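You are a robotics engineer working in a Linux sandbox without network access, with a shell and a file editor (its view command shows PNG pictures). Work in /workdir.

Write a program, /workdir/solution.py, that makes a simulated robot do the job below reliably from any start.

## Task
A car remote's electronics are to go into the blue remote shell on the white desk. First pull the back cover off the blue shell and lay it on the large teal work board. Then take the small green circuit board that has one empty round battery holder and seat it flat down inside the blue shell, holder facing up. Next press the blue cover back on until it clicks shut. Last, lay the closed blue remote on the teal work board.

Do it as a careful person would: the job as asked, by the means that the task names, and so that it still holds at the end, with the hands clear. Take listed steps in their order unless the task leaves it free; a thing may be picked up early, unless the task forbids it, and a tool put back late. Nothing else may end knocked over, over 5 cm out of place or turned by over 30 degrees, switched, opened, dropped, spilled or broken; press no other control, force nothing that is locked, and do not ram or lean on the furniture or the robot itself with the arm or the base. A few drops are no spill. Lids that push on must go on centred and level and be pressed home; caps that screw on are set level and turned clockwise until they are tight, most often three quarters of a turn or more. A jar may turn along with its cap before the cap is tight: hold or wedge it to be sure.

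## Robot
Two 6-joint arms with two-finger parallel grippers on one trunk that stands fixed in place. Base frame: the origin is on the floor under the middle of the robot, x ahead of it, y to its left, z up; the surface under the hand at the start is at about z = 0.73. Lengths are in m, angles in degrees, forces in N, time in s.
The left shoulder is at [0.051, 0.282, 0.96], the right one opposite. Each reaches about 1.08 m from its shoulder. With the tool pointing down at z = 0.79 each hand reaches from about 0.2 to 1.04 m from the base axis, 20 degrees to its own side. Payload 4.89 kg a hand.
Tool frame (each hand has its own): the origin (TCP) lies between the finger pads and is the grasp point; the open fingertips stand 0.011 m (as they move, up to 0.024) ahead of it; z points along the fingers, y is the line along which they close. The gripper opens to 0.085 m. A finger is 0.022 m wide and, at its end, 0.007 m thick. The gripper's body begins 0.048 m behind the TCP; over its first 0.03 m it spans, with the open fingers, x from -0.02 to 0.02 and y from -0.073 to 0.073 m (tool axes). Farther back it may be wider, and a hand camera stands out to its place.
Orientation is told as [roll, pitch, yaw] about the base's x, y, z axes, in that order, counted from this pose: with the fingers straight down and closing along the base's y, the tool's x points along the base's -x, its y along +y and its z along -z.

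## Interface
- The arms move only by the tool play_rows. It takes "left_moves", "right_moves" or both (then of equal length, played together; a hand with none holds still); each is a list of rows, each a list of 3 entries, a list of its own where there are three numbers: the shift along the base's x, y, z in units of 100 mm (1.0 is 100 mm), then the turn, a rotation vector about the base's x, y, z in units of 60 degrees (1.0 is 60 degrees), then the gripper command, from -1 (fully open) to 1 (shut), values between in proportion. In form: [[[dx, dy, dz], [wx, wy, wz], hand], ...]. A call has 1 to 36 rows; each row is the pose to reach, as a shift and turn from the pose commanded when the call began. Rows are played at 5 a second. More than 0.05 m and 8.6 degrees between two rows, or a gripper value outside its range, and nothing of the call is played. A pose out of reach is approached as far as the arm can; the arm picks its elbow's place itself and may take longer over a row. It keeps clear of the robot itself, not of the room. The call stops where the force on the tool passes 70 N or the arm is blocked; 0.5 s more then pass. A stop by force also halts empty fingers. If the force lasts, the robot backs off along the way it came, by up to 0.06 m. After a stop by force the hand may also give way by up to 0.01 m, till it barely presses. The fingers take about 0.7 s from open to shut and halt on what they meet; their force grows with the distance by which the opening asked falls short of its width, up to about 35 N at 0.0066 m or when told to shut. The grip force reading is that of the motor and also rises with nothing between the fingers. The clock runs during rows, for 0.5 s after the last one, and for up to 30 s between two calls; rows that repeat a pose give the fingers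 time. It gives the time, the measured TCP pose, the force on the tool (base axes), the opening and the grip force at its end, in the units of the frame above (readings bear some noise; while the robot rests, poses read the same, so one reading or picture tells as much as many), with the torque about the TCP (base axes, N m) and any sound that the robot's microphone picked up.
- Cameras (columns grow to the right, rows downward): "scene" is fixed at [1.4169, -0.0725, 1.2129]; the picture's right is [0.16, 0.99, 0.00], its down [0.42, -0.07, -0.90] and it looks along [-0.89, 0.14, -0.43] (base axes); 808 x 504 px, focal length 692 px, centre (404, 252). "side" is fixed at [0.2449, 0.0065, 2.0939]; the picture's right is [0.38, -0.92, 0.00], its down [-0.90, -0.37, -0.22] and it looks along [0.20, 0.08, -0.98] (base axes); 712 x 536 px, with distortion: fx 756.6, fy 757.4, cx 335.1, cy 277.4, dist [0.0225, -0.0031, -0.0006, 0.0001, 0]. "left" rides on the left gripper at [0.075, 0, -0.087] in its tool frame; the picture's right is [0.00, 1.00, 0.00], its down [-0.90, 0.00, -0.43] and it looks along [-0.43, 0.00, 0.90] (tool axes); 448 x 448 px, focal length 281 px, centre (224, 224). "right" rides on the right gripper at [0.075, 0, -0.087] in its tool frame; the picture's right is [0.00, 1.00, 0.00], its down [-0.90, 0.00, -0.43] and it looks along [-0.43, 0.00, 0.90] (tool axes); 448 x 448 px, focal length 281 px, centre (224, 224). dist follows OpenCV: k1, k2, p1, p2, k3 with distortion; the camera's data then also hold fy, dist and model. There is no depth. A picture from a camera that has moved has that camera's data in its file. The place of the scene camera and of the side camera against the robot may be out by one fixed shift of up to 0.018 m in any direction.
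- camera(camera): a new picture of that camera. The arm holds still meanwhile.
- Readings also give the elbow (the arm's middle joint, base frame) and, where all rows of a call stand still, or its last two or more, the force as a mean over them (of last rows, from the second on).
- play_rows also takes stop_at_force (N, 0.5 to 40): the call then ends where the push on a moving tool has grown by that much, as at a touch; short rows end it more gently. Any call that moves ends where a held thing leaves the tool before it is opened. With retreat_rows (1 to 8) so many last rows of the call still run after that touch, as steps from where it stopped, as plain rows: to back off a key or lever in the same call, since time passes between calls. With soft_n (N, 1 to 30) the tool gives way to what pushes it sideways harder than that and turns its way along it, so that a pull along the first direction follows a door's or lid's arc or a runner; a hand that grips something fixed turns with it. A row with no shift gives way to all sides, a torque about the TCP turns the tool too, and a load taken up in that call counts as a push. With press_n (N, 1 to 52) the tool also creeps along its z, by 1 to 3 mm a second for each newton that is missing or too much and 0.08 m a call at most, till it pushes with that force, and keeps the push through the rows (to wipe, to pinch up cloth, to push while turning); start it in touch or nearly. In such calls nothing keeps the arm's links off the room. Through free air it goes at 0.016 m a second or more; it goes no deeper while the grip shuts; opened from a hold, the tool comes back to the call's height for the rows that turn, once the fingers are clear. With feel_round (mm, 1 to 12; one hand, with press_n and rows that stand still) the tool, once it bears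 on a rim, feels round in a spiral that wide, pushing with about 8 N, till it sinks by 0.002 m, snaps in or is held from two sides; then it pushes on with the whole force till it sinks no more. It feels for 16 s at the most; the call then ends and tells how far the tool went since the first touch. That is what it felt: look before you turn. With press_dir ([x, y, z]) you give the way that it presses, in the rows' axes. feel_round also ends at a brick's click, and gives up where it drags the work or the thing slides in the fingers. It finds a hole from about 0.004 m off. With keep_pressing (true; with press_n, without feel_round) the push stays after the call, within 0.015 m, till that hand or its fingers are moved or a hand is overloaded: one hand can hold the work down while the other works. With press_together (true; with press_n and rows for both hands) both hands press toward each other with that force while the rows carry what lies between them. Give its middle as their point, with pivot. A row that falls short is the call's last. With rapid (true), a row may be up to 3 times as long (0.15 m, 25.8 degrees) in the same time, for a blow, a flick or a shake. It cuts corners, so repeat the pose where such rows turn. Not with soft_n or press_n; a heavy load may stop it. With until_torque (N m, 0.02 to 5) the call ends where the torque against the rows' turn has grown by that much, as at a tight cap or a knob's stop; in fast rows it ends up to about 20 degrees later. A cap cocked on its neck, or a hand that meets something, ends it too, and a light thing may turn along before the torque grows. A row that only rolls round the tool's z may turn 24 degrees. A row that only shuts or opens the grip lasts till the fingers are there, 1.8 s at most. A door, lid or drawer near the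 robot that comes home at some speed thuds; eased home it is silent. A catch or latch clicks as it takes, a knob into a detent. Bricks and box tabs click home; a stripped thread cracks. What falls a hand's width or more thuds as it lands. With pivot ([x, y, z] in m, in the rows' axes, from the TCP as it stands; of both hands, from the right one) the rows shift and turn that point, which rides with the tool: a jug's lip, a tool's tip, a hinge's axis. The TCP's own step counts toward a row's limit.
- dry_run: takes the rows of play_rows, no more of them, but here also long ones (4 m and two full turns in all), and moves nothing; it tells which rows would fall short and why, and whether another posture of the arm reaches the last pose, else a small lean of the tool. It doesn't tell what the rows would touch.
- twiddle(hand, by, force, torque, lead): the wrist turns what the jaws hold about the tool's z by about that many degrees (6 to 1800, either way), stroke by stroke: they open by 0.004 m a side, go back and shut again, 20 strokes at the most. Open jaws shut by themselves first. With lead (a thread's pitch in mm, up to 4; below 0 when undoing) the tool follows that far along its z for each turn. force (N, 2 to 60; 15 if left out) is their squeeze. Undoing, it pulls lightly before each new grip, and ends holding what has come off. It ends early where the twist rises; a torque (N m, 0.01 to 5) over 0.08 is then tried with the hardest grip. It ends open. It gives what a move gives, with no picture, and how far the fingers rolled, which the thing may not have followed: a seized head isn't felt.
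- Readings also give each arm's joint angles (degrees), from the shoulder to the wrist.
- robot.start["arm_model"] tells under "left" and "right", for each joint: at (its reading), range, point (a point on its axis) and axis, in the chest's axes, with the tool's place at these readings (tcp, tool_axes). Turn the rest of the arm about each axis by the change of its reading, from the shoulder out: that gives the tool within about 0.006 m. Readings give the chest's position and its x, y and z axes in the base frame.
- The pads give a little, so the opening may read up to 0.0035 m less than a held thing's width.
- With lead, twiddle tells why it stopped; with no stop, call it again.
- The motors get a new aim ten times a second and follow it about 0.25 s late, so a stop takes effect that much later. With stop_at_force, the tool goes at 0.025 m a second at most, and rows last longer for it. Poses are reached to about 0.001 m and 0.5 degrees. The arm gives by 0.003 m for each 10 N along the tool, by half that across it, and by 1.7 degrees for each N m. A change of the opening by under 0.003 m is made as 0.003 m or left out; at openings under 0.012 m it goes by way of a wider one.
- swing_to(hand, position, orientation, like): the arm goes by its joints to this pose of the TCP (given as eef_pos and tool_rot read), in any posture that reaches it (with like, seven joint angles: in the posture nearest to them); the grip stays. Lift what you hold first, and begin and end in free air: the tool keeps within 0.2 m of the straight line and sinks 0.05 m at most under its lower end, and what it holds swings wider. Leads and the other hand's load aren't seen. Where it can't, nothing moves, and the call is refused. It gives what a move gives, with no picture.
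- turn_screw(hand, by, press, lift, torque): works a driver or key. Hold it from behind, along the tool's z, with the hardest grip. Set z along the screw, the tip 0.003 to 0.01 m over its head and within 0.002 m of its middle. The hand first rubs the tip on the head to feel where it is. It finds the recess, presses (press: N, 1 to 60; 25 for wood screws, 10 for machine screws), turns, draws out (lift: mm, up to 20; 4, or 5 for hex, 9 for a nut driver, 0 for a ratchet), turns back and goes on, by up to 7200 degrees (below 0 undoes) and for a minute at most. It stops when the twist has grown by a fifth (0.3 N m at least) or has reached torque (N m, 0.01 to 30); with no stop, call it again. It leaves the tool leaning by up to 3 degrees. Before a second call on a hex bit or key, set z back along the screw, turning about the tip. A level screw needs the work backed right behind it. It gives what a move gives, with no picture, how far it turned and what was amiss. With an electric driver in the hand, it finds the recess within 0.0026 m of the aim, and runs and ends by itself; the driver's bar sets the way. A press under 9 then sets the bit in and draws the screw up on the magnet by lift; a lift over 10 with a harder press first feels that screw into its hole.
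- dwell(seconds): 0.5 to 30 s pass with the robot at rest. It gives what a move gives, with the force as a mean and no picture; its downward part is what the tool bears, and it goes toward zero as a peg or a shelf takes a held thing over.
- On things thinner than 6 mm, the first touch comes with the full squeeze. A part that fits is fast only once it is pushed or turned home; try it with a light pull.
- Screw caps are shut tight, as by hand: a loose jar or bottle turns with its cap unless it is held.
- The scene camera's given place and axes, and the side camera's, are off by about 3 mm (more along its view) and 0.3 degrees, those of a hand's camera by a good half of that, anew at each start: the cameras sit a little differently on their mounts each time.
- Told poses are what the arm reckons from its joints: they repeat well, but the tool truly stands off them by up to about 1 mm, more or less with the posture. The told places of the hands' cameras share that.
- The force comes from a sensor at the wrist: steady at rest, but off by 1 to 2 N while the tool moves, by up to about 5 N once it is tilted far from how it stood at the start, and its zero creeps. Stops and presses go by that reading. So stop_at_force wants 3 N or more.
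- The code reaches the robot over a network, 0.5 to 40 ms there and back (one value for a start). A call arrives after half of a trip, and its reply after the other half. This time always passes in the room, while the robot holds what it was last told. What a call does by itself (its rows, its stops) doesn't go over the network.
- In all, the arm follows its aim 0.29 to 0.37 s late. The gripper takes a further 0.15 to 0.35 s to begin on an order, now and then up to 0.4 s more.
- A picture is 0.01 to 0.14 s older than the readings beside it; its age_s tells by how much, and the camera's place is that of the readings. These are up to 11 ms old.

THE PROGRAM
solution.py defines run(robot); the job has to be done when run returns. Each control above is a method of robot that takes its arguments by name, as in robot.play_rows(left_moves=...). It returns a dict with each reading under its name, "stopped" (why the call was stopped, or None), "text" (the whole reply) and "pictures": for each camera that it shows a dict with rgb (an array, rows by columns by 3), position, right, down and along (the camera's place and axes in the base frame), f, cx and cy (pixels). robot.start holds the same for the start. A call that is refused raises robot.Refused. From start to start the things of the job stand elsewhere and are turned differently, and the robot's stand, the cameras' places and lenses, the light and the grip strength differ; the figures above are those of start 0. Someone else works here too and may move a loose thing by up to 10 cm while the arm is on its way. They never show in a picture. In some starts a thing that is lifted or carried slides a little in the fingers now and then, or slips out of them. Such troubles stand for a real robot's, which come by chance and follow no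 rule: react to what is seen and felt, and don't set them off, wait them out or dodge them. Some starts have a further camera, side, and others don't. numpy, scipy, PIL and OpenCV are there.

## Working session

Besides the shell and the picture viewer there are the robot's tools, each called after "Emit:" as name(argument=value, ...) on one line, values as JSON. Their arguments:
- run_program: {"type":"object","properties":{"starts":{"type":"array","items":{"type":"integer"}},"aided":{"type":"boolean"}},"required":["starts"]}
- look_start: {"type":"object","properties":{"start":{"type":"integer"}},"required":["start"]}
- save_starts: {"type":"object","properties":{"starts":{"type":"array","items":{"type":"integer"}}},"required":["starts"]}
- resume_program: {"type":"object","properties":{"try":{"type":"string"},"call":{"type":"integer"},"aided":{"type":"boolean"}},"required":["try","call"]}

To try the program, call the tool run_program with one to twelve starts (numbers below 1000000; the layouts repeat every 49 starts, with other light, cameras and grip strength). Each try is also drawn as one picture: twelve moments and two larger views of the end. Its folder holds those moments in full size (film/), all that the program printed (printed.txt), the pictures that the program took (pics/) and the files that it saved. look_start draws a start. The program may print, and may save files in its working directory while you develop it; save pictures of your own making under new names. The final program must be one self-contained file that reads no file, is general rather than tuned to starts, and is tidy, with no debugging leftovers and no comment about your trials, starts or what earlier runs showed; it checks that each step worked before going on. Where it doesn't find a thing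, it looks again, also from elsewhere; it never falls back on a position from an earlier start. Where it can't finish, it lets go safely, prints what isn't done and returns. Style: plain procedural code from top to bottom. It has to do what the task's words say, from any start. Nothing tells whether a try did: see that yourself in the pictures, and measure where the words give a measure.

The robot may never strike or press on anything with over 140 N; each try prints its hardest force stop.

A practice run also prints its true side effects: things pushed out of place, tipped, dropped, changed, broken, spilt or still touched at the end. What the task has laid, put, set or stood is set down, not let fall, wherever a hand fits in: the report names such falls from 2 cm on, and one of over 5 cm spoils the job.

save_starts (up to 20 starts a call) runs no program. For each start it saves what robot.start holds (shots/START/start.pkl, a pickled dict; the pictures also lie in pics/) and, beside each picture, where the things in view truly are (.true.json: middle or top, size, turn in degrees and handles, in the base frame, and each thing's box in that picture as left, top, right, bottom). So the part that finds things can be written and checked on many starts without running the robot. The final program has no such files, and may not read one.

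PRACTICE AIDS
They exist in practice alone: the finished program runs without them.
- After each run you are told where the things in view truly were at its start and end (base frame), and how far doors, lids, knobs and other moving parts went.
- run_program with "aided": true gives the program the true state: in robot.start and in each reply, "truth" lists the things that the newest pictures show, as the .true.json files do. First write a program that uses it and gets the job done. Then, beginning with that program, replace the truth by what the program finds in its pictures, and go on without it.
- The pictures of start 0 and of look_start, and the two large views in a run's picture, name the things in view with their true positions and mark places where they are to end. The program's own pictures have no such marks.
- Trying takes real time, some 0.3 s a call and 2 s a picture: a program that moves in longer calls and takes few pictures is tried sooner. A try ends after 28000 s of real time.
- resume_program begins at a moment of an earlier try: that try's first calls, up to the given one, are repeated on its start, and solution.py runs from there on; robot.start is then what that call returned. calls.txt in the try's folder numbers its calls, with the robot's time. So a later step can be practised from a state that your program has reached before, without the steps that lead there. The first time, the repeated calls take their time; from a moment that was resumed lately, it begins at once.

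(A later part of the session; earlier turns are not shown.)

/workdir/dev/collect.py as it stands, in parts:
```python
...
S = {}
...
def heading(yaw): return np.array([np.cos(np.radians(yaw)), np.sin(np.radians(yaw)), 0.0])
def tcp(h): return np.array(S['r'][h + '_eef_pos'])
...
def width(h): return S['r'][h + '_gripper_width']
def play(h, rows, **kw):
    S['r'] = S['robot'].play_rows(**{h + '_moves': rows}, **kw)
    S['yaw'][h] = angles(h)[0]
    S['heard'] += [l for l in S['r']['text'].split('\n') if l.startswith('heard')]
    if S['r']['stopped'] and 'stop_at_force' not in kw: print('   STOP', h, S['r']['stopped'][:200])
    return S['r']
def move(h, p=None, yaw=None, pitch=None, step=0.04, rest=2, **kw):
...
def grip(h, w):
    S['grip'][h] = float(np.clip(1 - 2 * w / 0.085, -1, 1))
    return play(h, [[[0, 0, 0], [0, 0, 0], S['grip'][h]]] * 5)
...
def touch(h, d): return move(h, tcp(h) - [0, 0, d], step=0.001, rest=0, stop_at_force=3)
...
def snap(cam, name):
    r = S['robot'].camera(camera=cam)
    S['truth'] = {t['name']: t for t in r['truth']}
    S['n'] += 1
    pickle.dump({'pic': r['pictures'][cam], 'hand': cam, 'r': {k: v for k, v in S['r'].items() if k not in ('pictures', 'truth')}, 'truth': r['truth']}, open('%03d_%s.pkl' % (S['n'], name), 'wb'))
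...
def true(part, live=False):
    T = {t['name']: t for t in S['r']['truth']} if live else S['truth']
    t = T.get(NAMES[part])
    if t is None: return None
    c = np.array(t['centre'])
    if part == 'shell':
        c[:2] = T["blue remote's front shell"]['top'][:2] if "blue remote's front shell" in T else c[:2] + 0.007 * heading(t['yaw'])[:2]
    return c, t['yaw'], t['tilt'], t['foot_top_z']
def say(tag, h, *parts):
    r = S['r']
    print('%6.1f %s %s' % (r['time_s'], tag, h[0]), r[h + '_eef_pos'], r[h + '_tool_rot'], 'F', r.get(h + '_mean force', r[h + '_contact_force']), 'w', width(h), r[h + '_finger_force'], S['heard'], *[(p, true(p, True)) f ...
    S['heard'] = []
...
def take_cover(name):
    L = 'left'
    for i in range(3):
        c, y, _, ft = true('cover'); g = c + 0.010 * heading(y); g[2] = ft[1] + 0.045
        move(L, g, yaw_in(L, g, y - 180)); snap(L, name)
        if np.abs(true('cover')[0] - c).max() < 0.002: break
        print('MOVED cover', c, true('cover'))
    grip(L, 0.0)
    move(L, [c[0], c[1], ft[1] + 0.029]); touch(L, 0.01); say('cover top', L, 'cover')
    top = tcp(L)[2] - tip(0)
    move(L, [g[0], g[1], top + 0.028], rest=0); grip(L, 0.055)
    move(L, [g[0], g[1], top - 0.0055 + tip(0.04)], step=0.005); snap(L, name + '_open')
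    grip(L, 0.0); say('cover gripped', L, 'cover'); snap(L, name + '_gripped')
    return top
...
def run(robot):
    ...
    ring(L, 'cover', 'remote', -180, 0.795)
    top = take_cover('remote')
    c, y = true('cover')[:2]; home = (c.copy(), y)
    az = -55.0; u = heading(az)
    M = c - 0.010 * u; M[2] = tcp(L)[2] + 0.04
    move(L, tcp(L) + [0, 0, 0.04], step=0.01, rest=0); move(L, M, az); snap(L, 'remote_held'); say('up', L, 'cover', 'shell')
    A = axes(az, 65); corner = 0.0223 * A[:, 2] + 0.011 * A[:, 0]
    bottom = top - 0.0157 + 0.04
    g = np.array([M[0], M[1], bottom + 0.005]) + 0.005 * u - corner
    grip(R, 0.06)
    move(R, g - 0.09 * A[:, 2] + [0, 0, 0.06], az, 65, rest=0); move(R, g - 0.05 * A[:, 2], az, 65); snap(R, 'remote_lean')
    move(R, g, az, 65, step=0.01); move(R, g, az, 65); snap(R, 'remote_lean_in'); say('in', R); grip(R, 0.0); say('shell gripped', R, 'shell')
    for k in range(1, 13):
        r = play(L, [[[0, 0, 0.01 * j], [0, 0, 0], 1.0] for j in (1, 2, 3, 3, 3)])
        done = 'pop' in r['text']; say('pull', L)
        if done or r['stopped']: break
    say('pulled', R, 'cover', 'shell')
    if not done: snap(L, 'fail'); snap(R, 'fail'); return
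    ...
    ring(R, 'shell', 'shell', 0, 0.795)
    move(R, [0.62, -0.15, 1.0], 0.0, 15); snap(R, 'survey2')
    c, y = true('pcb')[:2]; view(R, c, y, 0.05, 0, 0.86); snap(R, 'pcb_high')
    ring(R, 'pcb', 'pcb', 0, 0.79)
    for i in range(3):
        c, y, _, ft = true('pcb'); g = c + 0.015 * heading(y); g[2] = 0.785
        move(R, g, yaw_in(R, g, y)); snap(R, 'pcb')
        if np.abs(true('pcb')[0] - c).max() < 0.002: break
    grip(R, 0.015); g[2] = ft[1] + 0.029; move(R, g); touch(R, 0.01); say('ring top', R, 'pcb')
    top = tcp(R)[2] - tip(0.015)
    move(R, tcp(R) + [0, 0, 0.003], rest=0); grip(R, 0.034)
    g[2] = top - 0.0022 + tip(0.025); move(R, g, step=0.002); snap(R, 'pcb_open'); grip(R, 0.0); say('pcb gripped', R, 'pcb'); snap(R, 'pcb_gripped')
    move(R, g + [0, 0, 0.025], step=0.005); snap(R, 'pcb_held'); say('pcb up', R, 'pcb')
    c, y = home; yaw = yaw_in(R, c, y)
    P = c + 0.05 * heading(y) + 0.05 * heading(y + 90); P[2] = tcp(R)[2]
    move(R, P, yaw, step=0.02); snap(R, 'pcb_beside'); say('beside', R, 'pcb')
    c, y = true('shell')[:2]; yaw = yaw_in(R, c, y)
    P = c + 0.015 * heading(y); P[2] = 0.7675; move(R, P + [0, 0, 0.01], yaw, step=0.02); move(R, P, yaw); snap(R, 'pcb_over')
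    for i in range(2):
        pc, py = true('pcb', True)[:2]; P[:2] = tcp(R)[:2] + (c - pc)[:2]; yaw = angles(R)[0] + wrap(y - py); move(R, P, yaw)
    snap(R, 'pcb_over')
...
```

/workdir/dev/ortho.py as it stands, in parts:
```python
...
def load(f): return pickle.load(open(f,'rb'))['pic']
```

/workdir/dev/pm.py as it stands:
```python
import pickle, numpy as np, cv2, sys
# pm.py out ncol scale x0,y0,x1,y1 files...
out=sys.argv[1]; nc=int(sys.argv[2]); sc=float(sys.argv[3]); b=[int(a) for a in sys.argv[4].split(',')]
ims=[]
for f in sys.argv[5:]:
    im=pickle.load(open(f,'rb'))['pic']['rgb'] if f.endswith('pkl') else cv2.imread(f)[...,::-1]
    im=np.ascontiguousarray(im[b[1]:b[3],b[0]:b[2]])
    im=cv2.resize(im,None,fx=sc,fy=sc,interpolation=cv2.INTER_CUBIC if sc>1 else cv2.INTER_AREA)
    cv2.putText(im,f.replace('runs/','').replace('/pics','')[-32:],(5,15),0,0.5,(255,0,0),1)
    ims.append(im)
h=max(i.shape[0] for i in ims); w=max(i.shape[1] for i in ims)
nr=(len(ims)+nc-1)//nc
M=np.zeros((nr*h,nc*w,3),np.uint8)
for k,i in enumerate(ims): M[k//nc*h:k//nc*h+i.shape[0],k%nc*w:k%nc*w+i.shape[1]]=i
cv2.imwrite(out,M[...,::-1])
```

Emit:
run_program(starts=[0,3], aided=true)

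```text
start 0: the program ran to its end; ended at 371 s after 280 calls; force stops 0; side effects: none; picture: runs/016_start0/film.png
truly, at the start (base frame, m): new remote shell middle [0.587, -0.09, 0.735], turned -180.0 degrees; work board middle [0.619, 0.252, 0.736], turned -112.0 degrees; grey remote's circuit board middle [0.697, -0.081, 0.732], turned 37.0 degrees; blue remote's front shell top [0.58, -0.09, 0.736], turned -180.0 degrees; small plastic bag middle [0.563, 0.215, 0.744]; small plastic bag middle [0.558, 0.298, 0.744]; open plastic bag middle [0.55, 0.405, 0.789]; bag of spare parts middle [0.75, 0.378, 0.772]; signal tester button middle [0.686, -0.275, 0.755], slid to -0.0 (shut 0.0, open 0.002); coin cell middle [0.542, -0.315, 0.736], turned -90.0 degrees; signal tester middle [0.68, -0.275, 0.741], turned -90.0 degrees; coin cell middle [0.539, -0.345, 0.736], turned -90.0 degrees; cell tester button middle [0.671, -0.365, 0.755], slid to -0.0 (shut 0.0, open 0.002); cell tray middle [0.54, -0.345, 0.733], turned 90.0 degrees; plastic job tag middle [0.682, -0.18, 0.731], turned -94.0 degrees; remote back cover middle [0.58, -0.09, 0.742], turned -180.0 degrees
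truly, at the end (base frame, m): new remote shell middle [0.637, 0.07, 0.747], turned 180.0 degrees; work board middle [0.619, 0.252, 0.736], turned -112.0 degrees; grey remote's circuit board middle [0.631, 0.071, 0.75], turned 180.0 degrees; blue remote's front shell top [0.631, 0.07, 0.748], turned 180.0 degrees; small plastic bag middle [0.563, 0.215, 0.744]; coin cell middle [0.542, -0.315, 0.736], turned -90.0 degrees; coin cell middle [0.539, -0.345, 0.736], turned -90.0 degrees; cell tray middle [0.54, -0.345, 0.733], turned 90.0 degrees; small plastic bag middle [0.558, 0.298, 0.744]; coin cell middle [0.542, -0.375, 0.736], turned -90.0 degrees; open plastic bag middle [0.55, 0.405, 0.789]; cell tester button middle [0.671, -0.365, 0.755], slid to -0.0 (shut 0.0, open 0.002); cell tester middle [0.665, -0.365, 0.742], turned -90.0 degrees; signal tester button middle [0.686, -0.275, 0.755], slid to -0.0 (shut 0.0, open 0.002); signal tester middle [0.68, -0.275, 0.741], turned -90.0 degrees; remote back cover middle [0.631, 0.07, 0.754], turned -180.0 degrees
truly, parts that move: signal tester button slides from 0 (shut) to 2 (open) mm: -0 at the start, -0 to -0 on the way, -0 at the end; cell tester button slides from 0 (shut) to 2 (open) mm: -0 at the start, -0 to -0 on the way, -0 at the end; grey remote cell clip slides from 0 (shut) to 3 (open) mm: -0 at the start, -0 to -0 on the way, -0 at the end
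49] w 0.0248 35.1 [] ('pcb', (array([ 0.545, -0.14 ,  0.756]), -179.0, 2, [0.754, 0.759]))
 220.3 rim r [0.5636, -0.0903, 0.7624] [0.0, 0.0, 178.8] F [-0.1, 1.2, 1.9] w 0.0248 34.8 [] ('pcb', (array([ 0.579, -0.09 ,  0.739]), 179.0, 1, [0.737, 0.741])) ('shell', (array([ 0.579, -0.09 ,  0.735]), 179.0, 0, [0.73, 0.739]))
 222.3 dropped r [0.5637, -0.0903, 0.7624] [0.0, 0.0, 178.8] F [0.36, 0.96, 1.2] w 0.0331 0.0 [] ('pcb', (array([ 0.579, -0.089,  0.738]), 179.0, 0, [0.736, 0.74])) ('shell', (array([ 0.579, -0.09 ,  0.735]), 179.0, 0, [0.73, 0.739]))
 300.2 cover top l [0.6303, 0.0698, 0.7735] [-0.2, 0.1, -1.0] F [-0.1, 0.8, 0.4] w 0.0 25.2 [] ('cover', (array([0.63 , 0.07 , 0.745]), 179.0, 0, [0.742, 0.749]))
 307.2 cover gripped l [0.6201, 0.0703, 0.7666] [-0.2, 0.1, -1.0] F [-0.12, 0.25, 0.68] w 0.0396 34.6 [] ('cover', (array([0.629, 0.07 , 0.745]), 179.0, 0, [0.742, 0.749]))
 311.2 beside l [0.6149, -0.0357, 0.7843] [-0.1, 0.1, -0.9] F [0.35, 0.0, -0.05] w 0.0396 34.7 [] ('cover', (array([ 0.624, -0.035,  0.763]), 179.0, 0, [0.759, 0.766]))
 318.9 cover on l [0.5698, -0.0899, 0.7647] [-0.2, -0.2, -1.0] F [0.3, 0.7, 2.1] w 0.0396 34.5 [] ('cover', (array([ 0.579, -0.09 ,  0.743]), 179.0, 0, [0.74, 0.747])) ('shell', (array([ 0.579, -0.09 ,  0.735]), 179.0, 0, [0.73, 0.739]))
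 327.5 top l [0.5791, -0.0894, 0.7718] [-0.2, -0.2, -1.0] F [0.1, 0.8, 0.7] w 0.0 24.7 [] ('cover', (array([ 0.579, -0.09 ,  0.743]), 179.0, 0, [0.74, 0.747]))
 330.7 press 12 l [0.5791, -0.0899, 0.7709] [-0.2, -0.3, -1.0] F [-0.9, 2.37, 11.35] w 0.0 24.9 ['heard: click, click']
 337.0 press 28 l [0.5795, -0.0903, 0.7696] [-0.2, -0.4, -1.0] F [-4.45, 4.96, 26.78] w 0.0 24.5 ['heard: snap']
 349.6 cover top l [0.5802, -0.0914, 0.7705] [0.4, 0.2, -0.9] F [0.6, 0.5, 1.4] w 0.0 28.1 [] ('cover', (array([ 0.58 , -0.091,  0.742]), 179.0, 0, [0.739, 0.746]))
 356.5 cover gripped l [0.5697, -0.0908, 0.7631] [0.4, 0.2, -0.9] F [0.28, 0.39, 1.31] w 0.0396 34.8 [] ('cover', (array([ 0.58 , -0.091,  0.742]), 179.0, 0, [0.739, 0.746]))
 358.7 up l [0.5704, -0.0909, 0.7936] [0.4, 0.2, -1.0] F [0.18, 0.36, -1.18] w 0.0396 35.2 [] ('cover', (array([ 0.58 , -0.09 ,  0.773]), 179.0, 0, [0.769, 0.776])) ('shell', (array([ 0.58 , -0.09 ,  0.765]), 179.0, 0, [0.761, 0.769]))
 364.9 down l [0.6207, 0.0697, 0.7752] [-0.1, -0.3, 0.0] F [-0.3, 0.8, 1.2] w 0.0396 35.1 [] ('cover', (array([0.631, 0.07 , 0.754]), -180.0, 1, [0.751, 0.758])) ('shell', (array([0.631, 0.07 , 0.747]), 180.0, 1, [0.742, 0.751]))

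start 3: the program ran to its end; ended at 392 s after 278 calls; force stops 0; side effects: none; picture: runs/016_start3/film.png
truly, at the start (base frame, m): new remote shell middle [0.637, -0.04, 0.735], turned -180.0 degrees; work board middle [0.598, 0.305, 0.736], turned 30.0 degrees; grey remote's circuit board middle [0.571, -0.096, 0.732], turned -175.0 degrees; blue remote's front shell top [0.63, -0.04, 0.736], turned -180.0 degrees; small plastic bag middle [0.613, 0.265, 0.744]; small plastic bag middle [0.608, 0.348, 0.744]; open plastic bag middle [0.6, 0.455, 0.789]; remote back cover middle [0.63, -0.04, 0.742], turned -180.0 degrees; bag of spare parts middle [0.802, 0.427, 0.767]; coin cell middle [0.592, -0.265, 0.736], turned -90.0 degrees; coin cell middle [0.589, -0.295, 0.736], turned -90.0 degrees; cell tray middle [0.59, -0.295, 0.733], turned 90.0 degrees; signal tester button middle [0.736, -0.225, 0.755], slid to -0.0 (shut 0.0, open 0.002); coin cell middle [0.592, -0.325, 0.736], turned -90.0 degrees; signal tester middle [0.73, -0.225, 0.741], turned -90.0 degrees; plastic job tag middle [0.732, -0.13, 0.731], turned -94.0 degrees
truly, at the end (base frame, m): new remote shell middle [0.537, 0.139, 0.747], turned 179.0 degrees; work board middle [0.598, 0.305, 0.736], turned 30.0 degrees; grey remote's circuit board middle [0.572, -0.095, 0.732], turned -175.0 degrees; blue remote's front shell top [0.53, 0.139, 0.748], turned 179.0 degrees; remote back cover middle [0.53, 0.139, 0.754], turned 180.0 degrees; coin cell middle [0.592, -0.325, 0.736], turned -90.0 degrees; coin cell middle [0.589, -0.295, 0.736], turned -90.0 degrees; small plastic bag middle [0.613, 0.265, 0.744]; cell tray middle [0.59, -0.295, 0.733],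 turned 90.0 degrees; coin cell middle [0.592, -0.265, 0.736], turned -90.0 degrees; small plastic bag middle [0.608, 0.348, 0.744]; remote shell middle [0.657, -0.419, 0.741], turned 176.0 degrees; cell tester button middle [0.721, -0.315, 0.755], slid to -0.0 (shut 0.0, open 0.002); cell tester middle [0.715, -0.315, 0.742], turned -90.0 degrees; open plastic bag middle [0.6, 0.455, 0.789]; remote shell middle [0.657, -0.477, 0.741], turned 1.0 degrees
truly, parts that move: signal tester button slides from 0 (shut) to 2 (open) mm: -0 at the start, -0 to -0 on the way, -0 at the end; cell tester button slides from 0 (shut) to 2 (open) mm: -0 at the start, -0 to -0 on the way, -0 at the end; spares box latch turns from 0 (shut) to 80 (open) degrees: -0 at the start, -0 to -0 on the way, -0 at the end; grey remote cell clip slides from 0 (shut) to 3 (open) mm: -0 at the start, -0 to -0 on the way, -0 at the end
([ 0.572, -0.095,  0.732]), -175.0, 0, [0.73, 0.734]))
 222.9 beside r [0.5802, -0.0907, 0.7696] [-0.1, 0.0, 179.9] F [-0.72, -0.2, -0.14] w 0.0 23.8 [] ('pcb', (array([ 0.572, -0.095,  0.732]), -175.0, 0, [0.73, 0.734]))
 232.5 rim r [0.7281, 0.07, 0.7563] [-0.1, 0.2, 170.4] F [-0.1, 0.2, -0.1] w 0.0 24.4 [] ('pcb', (array([ 0.572, -0.095,  0.732]), -175.0, 0, [0.73, 0.734])) ('shell', (array([ 0.629, -0.04 ,  0.735]), 180.0, 0, [0.73, 0.739]))
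 234.8 dropped r [0.7281, 0.07, 0.7563] [-0.1, 0.2, 170.4] F [-0.12, 0.33, -0.23] w 0.0326 0.0 [] ('pcb', (array([ 0.572, -0.095,  0.732]), -175.0, 0, [0.73, 0.734])) ('shell', (array([ 0.629, -0.04 ,  0.735]), 180.0, 0, [0.73, 0.739]))
 316.7 cover top l [0.5298, 0.1389, 0.7725] [0.0, 0.1, -1.1] F [-0.5, 0.0, -0.6] w 0.0 19.6 [] ('cover', (array([0.53 , 0.139, 0.745]), 179.0, 0, [0.742, 0.749]))
 323.9 cover gripped l [0.5205, 0.1385, 0.7657] [0.0, 0.1, -1.1] F [-0.72, 0.23, -1.3] w 0.0394 29.4 [] ('cover', (array([0.53 , 0.138, 0.745]), 180.0, 0, [0.742, 0.749]))
 328.9 beside l [0.664, 0.0156, 0.783] [-0.2, 0.2, -0.1] F [-0.46, 0.45, -1.57] w 0.0394 29.9 [] ('cover', (array([0.673, 0.016, 0.763]), -179.0, 0, [0.759, 0.766]))
 337.5 cover on l [0.62, -0.0399, 0.7638] [-0.2, 0.1, -0.9] F [-0.5, -0.4, 0.8] w 0.0394 29.2 [] ('cover', (array([ 0.629, -0.04 ,  0.743]), 180.0, 0, [0.74, 0.747])) ('shell', (array([ 0.629, -0.04 ,  0.735]), 180.0, 0, [0.73, 0.739]))
 347.0 top l [0.6292, -0.0398, 0.7706] [-0.2, 0.1, -0.9] F [-0.1, -0.1, 0.4] w 0.0 20.3 [] ('cover', (array([ 0.629, -0.04 ,  0.743]), 180.0, 0, [0.74, 0.747]))
 355.5 press 24 l [0.6291, -0.0401, 0.7687] [-0.2, 0.0, -0.9] F [-4.75, 3.58, 23.05] w 0.0 20.4 ['heard: snap']
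 369.1 cover top l [0.6303, -0.0402, 0.7695] [0.3, 0.2, 0.1] F [-0.7, 1.3, 0.9] w 0.0 19.8 [] ('cover', (array([ 0.63 , -0.04 ,  0.742]), 180.0, 0, [0.739, 0.746]))
 376.6 cover gripped l [0.62, -0.0398, 0.7626] [0.3, 0.2, 0.1] F [-0.36, 0.74, -0.74] w 0.0394 29.8 [] ('cover', (array([ 0.63 , -0.04 ,  0.742]), 180.0, 0, [0.739, 0.746]))
 378.9 up l [0.6196, -0.0398, 0.7926] [0.3, 0.2, 0.1] F [-0.99, 0.06, -1.06] w 0.0394 29.7 [] ('cover', (array([ 0.63 , -0.04 ,  0.772]), 180.0, 0, [0.769, 0.776])) ('shell', (array([ 0.63 , -0.04 ,  0.764]), 180.0, 0, [0.76, 0.769]))
 385.6 down l [0.5205, 0.1395, 0.7746] [0.0, -0.1, 0.1] F [-0.1, 0.3, 1.3] w 0.0394 29.6 [] ('cover', (array([0.53 , 0.14 , 0.754]), 180.0, 0, [0.751, 0.758])) ('shell', (array([0.53 , 0.14 , 0.747]), 179.0, 0, [0.742, 0.751]))
```

```bash
cd /workdir; cut -c1-290 runs/016_start0/printed.txt | head -32; echo; cut -c1-290 runs/016_start3/printed.txt | head -36; ls runs/016_start3 | tr '\n' ' '; du -sh runs/016_start3; df -h /workdir
```

```text
  50.6 cover top l [0.5798, -0.0901, 0.7706] [0.1, -0.1, 0.3] F [0.6, 0.0, 1.4] w 0.0 24.9 [] ('cover', (array([ 0.58 , -0.09 ,  0.742]), -180.0, 0, [0.739, 0.746]))
  57.6 cover gripped l [0.5703, -0.09, 0.7641] [0.1, -0.1, 0.3] F [-0.41, 0.23, 0.04] w 0.0396 34.9 [] ('cover', (array([ 0.58 , -0.09 ,  0.742]), 180.0, 0, [0.739, 0.746]))
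  61.6 up l [0.5749, -0.082, 0.8043] [-0.3, 0.2, -55.0] F [-0.43, 0.36, -0.63] w 0.0396 34.8 [] ('cover', (array([ 0.58 , -0.09 ,  0.782]), 125.0, 0, [0.779, 0.786])) ('shell', (array([ 0.58 , -0.09 ,  0.775]), 125.0, 0, [0.77, 0.779]))
  71.3 in r [0.5914, -0.1064, 0.7757] [-0.3, 65.1, -55.3] F [1.48, -0.95, 1.46] w 0.0605 0.1 []
  73.5 shell gripped r [0.5916, -0.1063, 0.7757] [-0.3, 65.1, -55.3] F [1.59, -0.67, 1.32] w 0.0392 34.7 [] ('shell', (array([ 0.58 , -0.09 ,  0.775]), 125.0, 1, [0.77, 0.779]))
  75.1 pull l [0.5746, -0.0819, 0.8059] [-0.3, 0.3, -54.9] F [0.38, -0.14, -5.49] w 0.0396 34.6 []
  76.7 pull l [0.5749, -0.0817, 0.807] [-0.3, 0.3, -54.9] F [1.3, -0.41, -10.59] w 0.0396 35.1 []
  78.2 pull l [0.575, -0.0816, 0.8081] [-0.3, 0.4, -54.9] F [2.12, -0.76, -15.1] w 0.0396 34.3 []
  79.8 pull l [0.5749, -0.0812, 0.8093] [-0.3, 0.5, -54.9] F [3.52, -1.44, -19.23] w 0.0396 34.9 []
  81.4 pull l [0.5746, -0.0817, 0.8194] [-0.3, 0.2, -54.9] F [0.13, 0.67, -0.6] w 0.0396 34.6 ['heard: pop']
  81.4 pulled r [0.5913, -0.1064, 0.775] [-0.3, 65.1, -55.3] F [0.81, -1.36, 0.45] w 0.0392 34.7 [] ('cover', (array([ 0.58 , -0.09 ,  0.798]), 125.0, 1, [0.794, 0.802])) ('shell', (array([ 0.58 , -0.09 ,  0.774]), 125.0, 0, [0.77, 0.779]))
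spot [0.63  0.07  0.742]
  86.0 over board l [0.6202, 0.0701, 0.7805] [0.1, 0.1, -0.4] F [-0.28, 0.54, 0.32] w 0.0396 34.8 [] ('cover', (array([0.63 , 0.07 , 0.759]), 179.0, 0, [0.755, 0.762]))
  88.9 cover down l [0.6204, 0.07, 0.7672] [0.1, 0.0, -0.4] F [0.8, 0.6, -0.2] w 0.0396 34.4 [] ('cover', (array([0.63 , 0.07 , 0.745]), 179.0, 0, [0.742, 0.749]))
  98.6 take l [0.5681, -0.0729, 0.7952] [0.1, 0.0, -54.9] F [0.86, -0.14, 0.4] w 0.0392 34.3 [] ('shell', (array([ 0.58 , -0.09 ,  0.774]), 125.0, 0, [0.77, 0.779]))
 112.6 shell down l [0.5584, -0.0903, 0.7555] [-0.1, 0.0, -0.2] F [0.1, -0.3, 1.0] w 0.0392 35.0 [] ('shell', (array([ 0.579, -0.09 ,  0.735]), 179.0, 1, [0.73, 0.739]))
 199.7 ring top r [0.7095, -0.0726, 0.7579] [-0.1, 0.1, 36.7] F [-0.1, 0.9, 1.2] w 0.0151 0.0 [] ('pcb', (array([ 0.697, -0.081,  0.732]), 37.0, 0, [0.73, 0.734]))
 206.0 pcb gripped r [0.7085, -0.0714, 0.7557] [-0.2, 0.1, 36.7] F [1.08, 0.58, 1.07] w 0.0248 34.5 [] ('pcb', (array([ 0.697, -0.081,  0.732]), 37.0, 1, [0.73, 0.734]))
 208.0 pcb up r [0.7091, -0.0725, 0.7799] [-0.2, 0.1, 36.7] F [-0.07, 0.36, 0.4] w 0.0248 34.4 [] ('pcb', (array([ 0.697, -0.082,  0.756]), 37.0, 1, [0.754, 0.759]))
 212.6 beside r [0.53, -0.14, 0.7797] [0.4, -0.1, -180.0] F [-0.48, 0.59, 0.49] w 0.0248 35.1 [] ('pcb', (array([ 0.545, -0.14 ,  0.756]), -179.0, 2, [0.754, 0.759]))
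 220.3 rim r [0.5636, -0.0903, 0.7624] [0.0, 0.0, 178.8] F [-0.1, 1.2, 1.9] w 0.0248 34.8 [] ('pcb', (array([ 0.579, -0.09 ,  0.739]), 179.0, 1, [0.737, 0.741])) ('shell', (array([ 0.579, -0.09 ,  0.735]), 179.0, 0, [0.73, 0.739]))
 222.3 dropped r [0.5637, -0.0903, 0.7624] [0.0, 0.0, 178.8] F [0.36, 0.96, 1.2] w 0.0331 0.0 [] ('pcb', (array([ 0.579, -0.089,  0.738]), 179.0, 0, [0.736, 0.74])) ('shell', (array([ 0.579, -0.09 ,  0.735]), 179.0, 0, [0.73, 0.739]))
 300.2 cover top l [0.6303, 0.0698, 0.7735] [-0.2, 0.1, -1.0] F [-0.1, 0.8, 0.4] w 0.0 25.2 [] ('cover', (array([0.63 , 0.07 , 0.745]), 179.0, 0, [0.742, 0.749]))
 307.2 cover gripped l [0.6201, 0.0703, 0.7666] [-0.2, 0.1, -1.0] F [-0.12, 0.25, 0.68] w 0.0396 34.6 [] ('cover', (array([0.629, 0.07 , 0.745]), 179.0, 0, [0.742, 0.749]))
 311.2 beside l [0.6149, -0.0357, 0.7843] [-0.1, 0.1, -0.9] F [0.35, 0.0, -0.05] w 0.0396 34.7 [] ('cover', (array([ 0.624, -0.035,  0.763]), 179.0, 0, [0.759, 0.766]))
 318.9 cover on l [0.5698, -0.0899, 0.7647] [-0.2, -0.2, -1.0] F [0.3, 0.7, 2.1] w 0.0396 34.5 [] ('cover', (array([ 0.579, -0.09 ,  0.743]), 179.0, 0, [0.74, 0.747])) ('shell', (array([ 0.579, -0.09 ,  0.735]), 179.0, 0, [0.73, 0.739]))
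 327.5 top l [0.5791, -0.0894, 0.7718] [-0.2, -0.2, -1.0] F [0.1, 0.8, 0.7] w 0.0 24.7 [] ('cover', (array([ 0.579, -0.09 ,  0.743]), 179.0, 0, [0.74, 0.747]))
 330.7 press 12 l [0.5791, -0.0899, 0.7709] [-0.2, -0.3, -1.0] F [-0.9, 2.37, 11.35] w 0.0 24.9 ['heard: click, click']
 337.0 press 28 l [0.5795, -0.0903, 0.7696] [-0.2, -0.4, -1.0] F [-4.45, 4.96, 26.78] w 0.0 24.5 ['heard: snap']
 349.6 cover top l [0.5802, -0.0914, 0.7705] [0.4, 0.2, -0.9] F [0.6, 0.5, 1.4] w 0.0 28.1 [] ('cover', (array([ 0.58 , -0.091,  0.742]), 179.0, 0, [0.739, 0.746]))
 356.5 cover gripped l [0.5697, -0.0908, 0.7631] [0.4, 0.2, -0.9] F [0.28, 0.39, 1.31] w 0.0396 34.8 [] ('cover', (array([ 0.58 , -0.091,  0.742]), 179.0, 0, [0.739, 0.746]))
 358.7 up l [0.5704, -0.0909, 0.7936] [0.4, 0.2, -1.0] F [0.18, 0.36, -1.18] w 0.0396 35.2 [] ('cover', (array([ 0.58 , -0.09 ,  0.773]), 179.0, 0, [0.769, 0.776])) ('shell', (array([ 0.58 , -0.09 ,  0.765]), 179.0, 0, [0.761, 0.769]))

  53.9 cover top l [0.6302, -0.0396, 0.7695] [0.1, 0.3, 0.2] F [-0.6, -0.4, 0.5] w 0.0 19.6 [] ('cover', (array([ 0.63 , -0.04 ,  0.742]), 180.0, 0, [0.739, 0.746]))
  61.3 cover gripped l [0.6203, -0.0404, 0.7624] [0.1, 0.3, 0.2] F [-1.14, -0.83, 0.03] w 0.0394 29.2 [] ('cover', (array([ 0.63 , -0.04 ,  0.742]), -180.0, 0, [0.739, 0.746]))
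  65.5 up l [0.6247, -0.0318, 0.8021] [-0.1, -0.1, -54.9] F [-1.19, -0.13, -1.23] w 0.0394 29.8 [] ('cover', (array([ 0.63 , -0.04 ,  0.782]), 125.0, 0, [0.778, 0.786])) ('shell', (array([ 0.63 , -0.04 ,  0.774]), 125.0, 0, [0.77, 0.779]))
  76.2 in r [0.6418, -0.0568, 0.7742] [-0.3, 65.2, -55.5] F [-0.03, -0.38, 1.76] w 0.0605 0.1 []
  78.5 shell gripped r [0.6419, -0.0568, 0.7742] [-0.3, 65.2, -55.5] F [0.17, -0.47, 1.79] w 0.0391 29.3 [] ('shell', (array([ 0.63 , -0.04 ,  0.775]), 125.0, 0, [0.77, 0.779]))
  80.2 pull l [0.6243, -0.0316, 0.8039] [-0.1, 0.0, -54.9] F [0.11, 0.04, -5.08] w 0.0394 29.3 []
  81.8 pull l [0.6245, -0.0314, 0.8053] [-0.1, 0.0, -54.9] F [0.99, -0.1, -9.43] w 0.0394 29.9 []
  83.5 pull l [0.6247, -0.0315, 0.8067] [-0.1, 0.0, -54.8] F [1.48, -0.37, -13.84] w 0.0394 29.5 []
  85.3 pull l [0.6247, -0.0316, 0.8148] [-0.1, -0.2, -54.9] F [-0.51, 0.03, -0.49] w 0.0394 30.0 ['heard: pop']
  85.3 pulled r [0.6419, -0.0566, 0.7747] [-0.3, 65.2, -55.5] F [-0.46, -0.29, 1.4] w 0.0391 29.6 [] ('cover', (array([ 0.63 , -0.04 ,  0.795]), 125.0, 1, [0.791, 0.799])) ('shell', (array([ 0.63 , -0.04 ,  0.775]), 125.0, 1, [0.77, 0.779]))
spot [0.53  0.14  0.742]
  90.4 over board l [0.5207, 0.1398, 0.7811] [0.1, -0.2, -0.3] F [-0.63, -0.59, -0.52] w 0.0394 29.6 [] ('cover', (array([0.531, 0.14 , 0.761]), 180.0, 1, [0.757, 0.765]))
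  93.6 cover down l [0.5198, 0.1395, 0.7656] [-0.1, -0.3, -0.3] F [-1.3, -0.1, 0.1] w 0.0394 30.3 [] ('cover', (array([0.53 , 0.139, 0.746]), 180.0, 0, [0.742, 0.749]))
 103.7 take l [0.6182, -0.0227, 0.7934] [-0.1, -0.2, -55.0] F [-0.9, -0.78, -0.72] w 0.0391 29.4 [] ('shell', (array([ 0.63 , -0.04 ,  0.775]), 125.0, 1, [0.77, 0.779]))
 118.6 shell down l [0.6086, -0.0402, 0.7533] [0.0, 0.0, -0.1] F [-0.3, -0.2, 0.5] w 0.0391 30.0 [] ('shell', (array([ 0.629, -0.04 ,  0.735]), 180.0, 0, [0.73, 0.739]))
 214.0 ring top r [0.5566, -0.0975, 0.7584] [-0.1, 0.0, -174.9] F [-0.3, 0.0, 0.6] w 0.0156 0.1 [] ('pcb', (array([ 0.571, -0.096,  0.732]), -175.0, 0, [0.73, 0.734]))
   STOP right stopped in row 2 (right hand): the held thing left the tool; the commanded pose is now the measured one
 220.4 pcb gripped r [0.5563, -0.0973, 0.7582] [-0.1, 0.0, -174.9] F [-0.56, -0.16, 1.34] w 0.0 20.0 [] ('pcb', (array([ 0.572, -0.095,  0.732]), -175.0, 0, [0.73, 0.734]))
   STOP right stopped in row 3 (right hand): the held thing left the tool; the commanded pose is now the measured one
 221.4 pcb up r [0.5563, -0.0973, 0.7695] [-0.1, 0.1, -174.9] F [-0.7, -0.8, -0.4] w 0.0 24.3 [] ('pcb', (array([ 0.572, -0.095,  0.732]), -175.0, 0, [0.73, 0.734]))
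 222.9 beside r [0.5802, -0.0907, 0.7696] [-0.1, 0.0, 179.9] F [-0.72, -0.2, -0.14] w 0.0 23.8 [] ('pcb', (array([ 0.572, -0.095,  0.732]), -175.0, 0, [0.73, 0.734]))
 232.5 rim r [0.7281, 0.07, 0.7563] [-0.1, 0.2, 170.4] F [-0.1, 0.2, -0.1] w 0.0 24.4 [] ('pcb', (array([ 0.572, -0.095,  0.732]), -175.0, 0, [0.73, 0.734])) ('shell', (array([ 0.629, -0.04 ,  0.735]), 180.0, 0, [0.73, 0.739]))
 234.8 dropped r [0.7281, 0.07, 0.7563] [-0.1, 0.2, 170.4] F [-0.12, 0.33, -0.23] w 0.0326 0.0 [] ('pcb', (array([ 0.572, -0.095,  0.732]), -175.0, 0, [0.73, 0.734])) ('shell', (array([ 0.629, -0.04 ,  0.735]), 180.0, 0, [0.73, 0.739]))
 316.7 cover top l [0.5298, 0.1389, 0.7725] [0.0, 0.1, -1.1] F [-0.5, 0.0, -0.6] w 0.0 19.6 [] ('cover', (array([0.53 , 0.139, 0.745]), 179.0, 0, [0.742, 0.749]))
 323.9 cover gripped l [0.5205, 0.1385, 0.7657] [0.0, 0.1, -1.1] F [-0.72, 0.23, -1.3] w 0.0394 29.4 [] ('cover', (array([0.53 , 0.138, 0.745]), 180.0, 0, [0.742, 0.749]))
 328.9 beside l [0.664, 0.0156, 0.783] [-0.2, 0.2, -0.1] F [-0.46, 0.45, -1.57] w 0.0394 29.9 [] ('cover', (array([0.673, 0.016, 0.763]), -179.0, 0, [0.759, 0.766]))
 337.5 cover on l [0.62, -0.0399, 0.7638] [-0.2, 0.1, -0.9] F [-0.5, -0.4, 0.8] w 0.0394 29.2 [] ('cover', (array([ 0.629, -0.04 ,  0.743]), 180.0, 0, [0.74, 0.747])) ('shell', (array([ 0.629, -0.04 ,  0.735]), 180.0, 0, [0.73, 0.739]))
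 347.0 top l [0.6292, -0.0398, 0.7706] [-0.2, 0.1, -0.9] F [-0.1, -0.1, 0.4] w 0.0 20.3 [] ('cover', (array([ 0.629, -0.04 ,  0.743]), 180.0, 0, [0.74, 0.747]))
 355.5 press 24 l [0.6291, -0.0401, 0.7687] [-0.2, 0.0, -0.9] F [-4.75, 3.58, 23.05] w 0.0 20.4 ['heard: snap']
 369.1 cover top l [0.6303, -0.0402, 0.7695] [0.3, 0.2, 0.1] F [-0.7, 1.3, 0.9] w 0.0 19.8 [] ('cover', (array([ 0.63 , -0.04 ,  0.742]), 180.0, 0, [0.739, 0.746]))
 376.6 cover gripped l [0.62, -0.0398, 0.7626] [0.3, 0.2, 0.1] F [-0.36, 0.74, -0.74] w 0.0394 29.8 [] ('cover', (array([ 0.63 , -0.04 ,  0.742]), 180.0, 0, [0.739, 0.746]))
 378.9 up l [0.6196, -0.0398, 0.7926] [0.3, 0.2, 0.1] F [-0.99, 0.06, -1.06] w 0.0394 29.7 [] ('cover', (array([ 0.63 , -0.04 ,  0.772]), 180.0, 0, [0.769, 0.776])) ('shell', (array([ 0.63 , -0.04 ,  0.764]), 180.0, 0, [0.76, 0.769]))
 385.6 down l [0.5205, 0.1395, 0.7746] [0.0, -0.1, 0.1] F [-0.1, 0.3, 1.3] w 0.0394 29.6 [] ('cover', (array([0.53 , 0.14 , 0.754]), 180.0, 0, [0.751, 0.758])) ('shell', (array([0.53 , 0.14 , 0.747]), 179.0, 0, [0.742, 0.751]))
001_survey.pkl 002_survey.pkl 003_survey.pkl 004_survey.pkl 005_remote_high.pkl 006_remote.pkl 007_remote.pkl 008_remote.pkl 009_remote.pkl 010_remote.pkl 011_remote.pkl 012_remote.pkl 013_remote.pkl 014_remote.pkl 015_remote.pkl 016_remote.pkl 017_remote_open.pkl 018_remote_gripped.pkl 019_remote_held.pkl 020_remote_lean.pkl 021_remote_lean_in.pkl 022_cover_held.pkl 023_shell_lean.pkl 024_cover.pkl 025_shell_in_right.pkl 026_shell_in_right.pkl 027_shell_held.pkl 028_shell.pkl 029_survey2.pkl 030_shell_high.pkl 031_shell.pkl 032_shell.pkl 033_shell.pkl 034_shell.pkl 035_shell.pkl 036_shell.pkl 037_shell.pkl 038_shell.pkl 039_shell.pkl 040_shell.pkl 041_survey2.pkl 042_pcb_high.pkl 043_pcb.pkl 044_pcb.pkl 045_pcb.pkl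 046_pcb.pkl 047_pcb.pkl 048_pcb.pkl 049_pcb.pkl 050_pcb.pkl 051_pcb.pkl 052_pcb.pkl 053_pcb.pkl 054_pcb_open.pkl 055_pcb_gripped.pkl 056_pcb_held.pkl 057_pcb_beside.pkl 058_pcb_over.pkl 059_pcb_over.pkl 060_filled.pkl 061_filled_high.pkl 062_filled.pkl 063_filled.pkl 064_filled.pkl 065_filled.pkl 066_filled.pkl 067_filled.pkl 068_filled.pkl 069_filled.pkl 070_filled.pkl 071_filled.pkl 072_cover_high.pkl 073_cover.pkl 074_cover.pkl 075_cover.pkl 076_cover.pkl 077_cover.pkl 078_cover.pkl 079_cover.pkl 080_cover.pkl 081_cover.pkl 082_cover.pkl 083_cover.pkl 084_cover_open.pkl 085_cover_gripped.pkl 086_cover_held.pkl 087_cover_beside.pkl 088_cover_over.pkl 089_loose.pkl 090_closed.pkl 091_closed.pkl 092_closed_open.pkl 093_closed_gripped.pkl 094_remote_held.pkl 095_remote_held.pkl 096_final.pkl calls.txt film film.png pics printed.txt solution.py 88M	runs/016_start3
Filesystem      Size  Used Avail Use% Mounted on
/dev/vda        252G  2.0G   80G   3% /
```

```bash
cd /workdir; python3 - <<'E'
import pickle
for s in (0,3):
  for n in ('053_pcb','054_pcb_open','055_pcb_gripped','056_pcb_held'):
    d=pickle.load(open(f'runs/016_start{s}/{n}.pkl','rb')); r=d['r']
    print(s,n,r['right_eef_pos'],r['right_contact_force'],r['right_gripper_width'],r['right_finger_force'],[ (t['centre'],t['tilt']) for t in d['truth'] if 'circuit' in t['name']])
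E
python3 dev/pm.py dev/v.png 3 2.5 130,150,320,340 runs/016_start0/05[345]*.pkl runs/016_start3/05[345]*.pkl; grep -i -h "blue remote .* button" runs/014_start0/printed.txt | cut -c1-250 | head
```

```text
0 053_pcb [0.7087, -0.0714, 0.7854] [-0.4, 0.6, -0.1] 0.085 0.1 [([0.697, -0.081, 0.732], 0)]
0 054_pcb_open [0.7085, -0.0714, 0.7552] [1.1, 0.4, 0.6] 0.0346 0.1 [([0.697, -0.081, 0.732], 0)]
0 055_pcb_gripped [0.7085, -0.0714, 0.7557] [0.7, 0.7, 1.4] 0.0248 34.5 [([0.697, -0.081, 0.732], 1)]
0 056_pcb_held [0.7091, -0.0725, 0.7799] [-0.1, 0.3, 0.3] 0.0248 34.4 [([0.697, -0.082, 0.756], 1)]
3 053_pcb [0.5557, -0.0968, 0.7845] [-0.3, 0.4, -0.8] 0.0853 0.0 [([0.571, -0.096, 0.732], 0)]
3 054_pcb_open [0.5562, -0.0975, 0.756] [-0.5, -0.2, -0.4] 0.0343 0.1 [([0.571, -0.096, 0.732], 0)]
3 055_pcb_gripped [0.5563, -0.0973, 0.7582] [0.0, 0.1, 0.9] 0.0 20.0 [([0.572, -0.095, 0.732], 0)]
3 056_pcb_held [0.5563, -0.0973, 0.7695] [-0.7, -0.8, -0.4] 0.0 24.3 [([0.572, -0.095, 0.732], 0)]
```

View /workdir/dev/v.png

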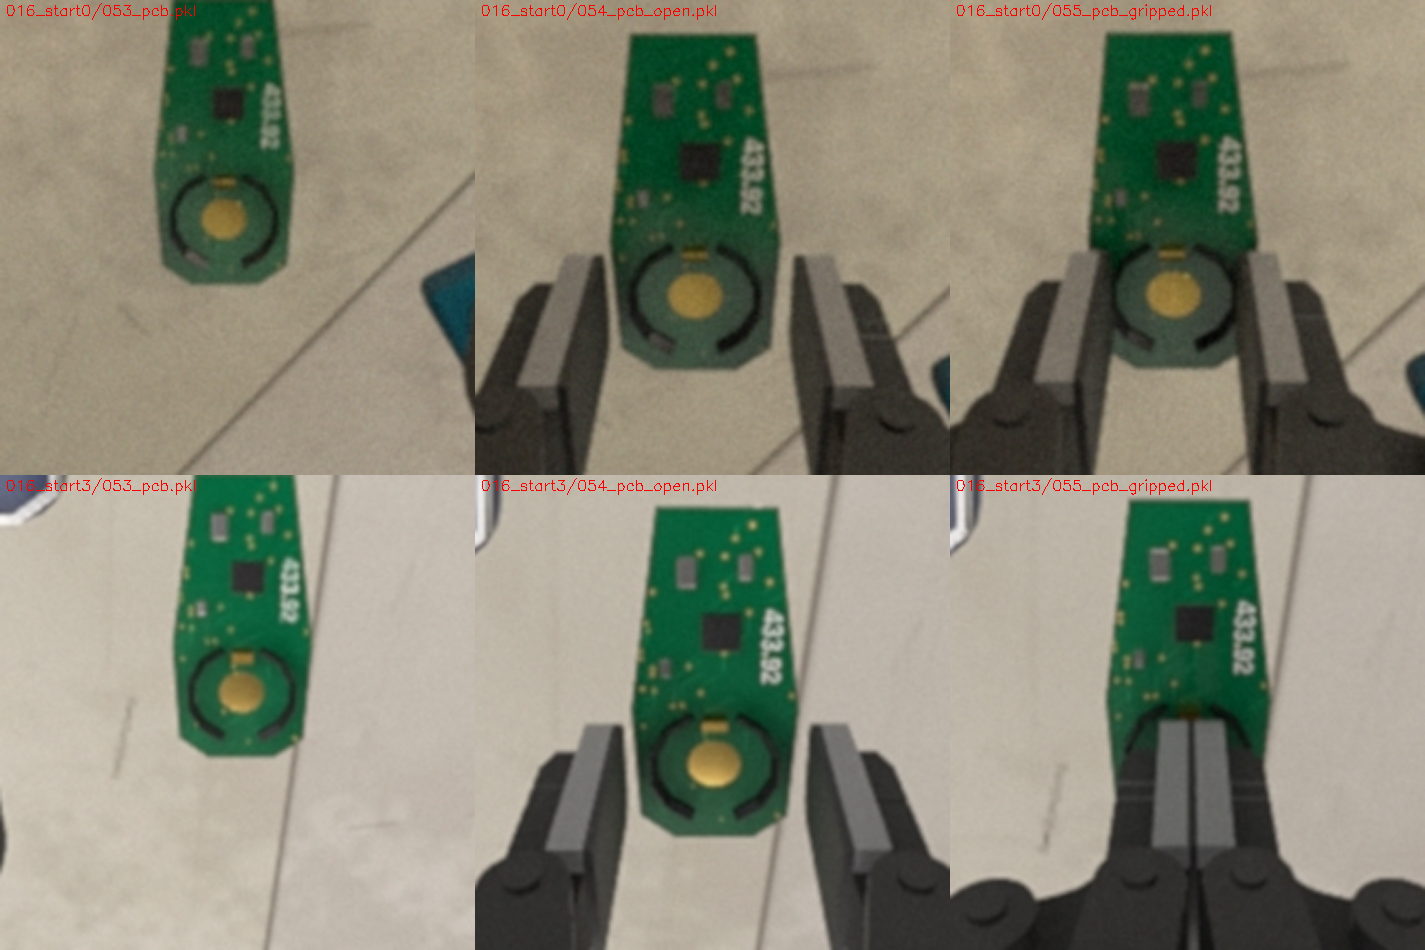

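```bash
cd /workdir; python3 - <<'E'
s=open('dev/collect.py').read()
old=s[s.index("    grip(R, 0.015); g[2]"):s.index("    move(R, g + [0, 0, 0.025]")]
new="""    for i in range(3):
        c, y, _, ft = true('pcb'); g = c + 0.015 * heading(y)
        grip(R, 0.028); g[2] = ft[1] + 0.027; move(R, g); move(R, g); touch(R, 0.01); say('pcb face', R, 'pcb')
        snap(R, 'pcb_open'); grip(R, 0.0); say('pcb gripped', R, 'pcb'); snap(R, 'pcb_gripped'); g = tcp(R)
        if width(R) > 0.02: break
        move(R, g + [0, 0, 0.01])
"""
s=s.replace(old,new)
s=s.replace("""    g = np.array([M[0], M[1], bottom + 0.005]) + 0.005 * u - corner
""","""    rng = np.random.default_rng(int(abs(robot.start['left_eef_pos'][0]) * 1e4)); ez, ex = rng.choice([-0.0015, 0, 0.0015]), rng.choice([-0.003, 0, 0.003]); print('offsets', ez, ex)
    g = np.array([M[0], M[1], bottom + 0.005 + ez]) + (0.005 + ex) * u - corner
""")
s=s.replace("    if S['r']['stopped'] and 'stop_at_force' not in kw: print('   STOP', h, S['r']['stopped'][:200])","    if S['r']['stopped'] and 'changed by as much' not in S['r']['stopped']: print('   STOP', h, S['r']['stopped'][:200], tcp(h))")
open('dev/collect.py','w').write(s)
E
cp dev/collect.py solution.py
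```

```text
(no output)
```

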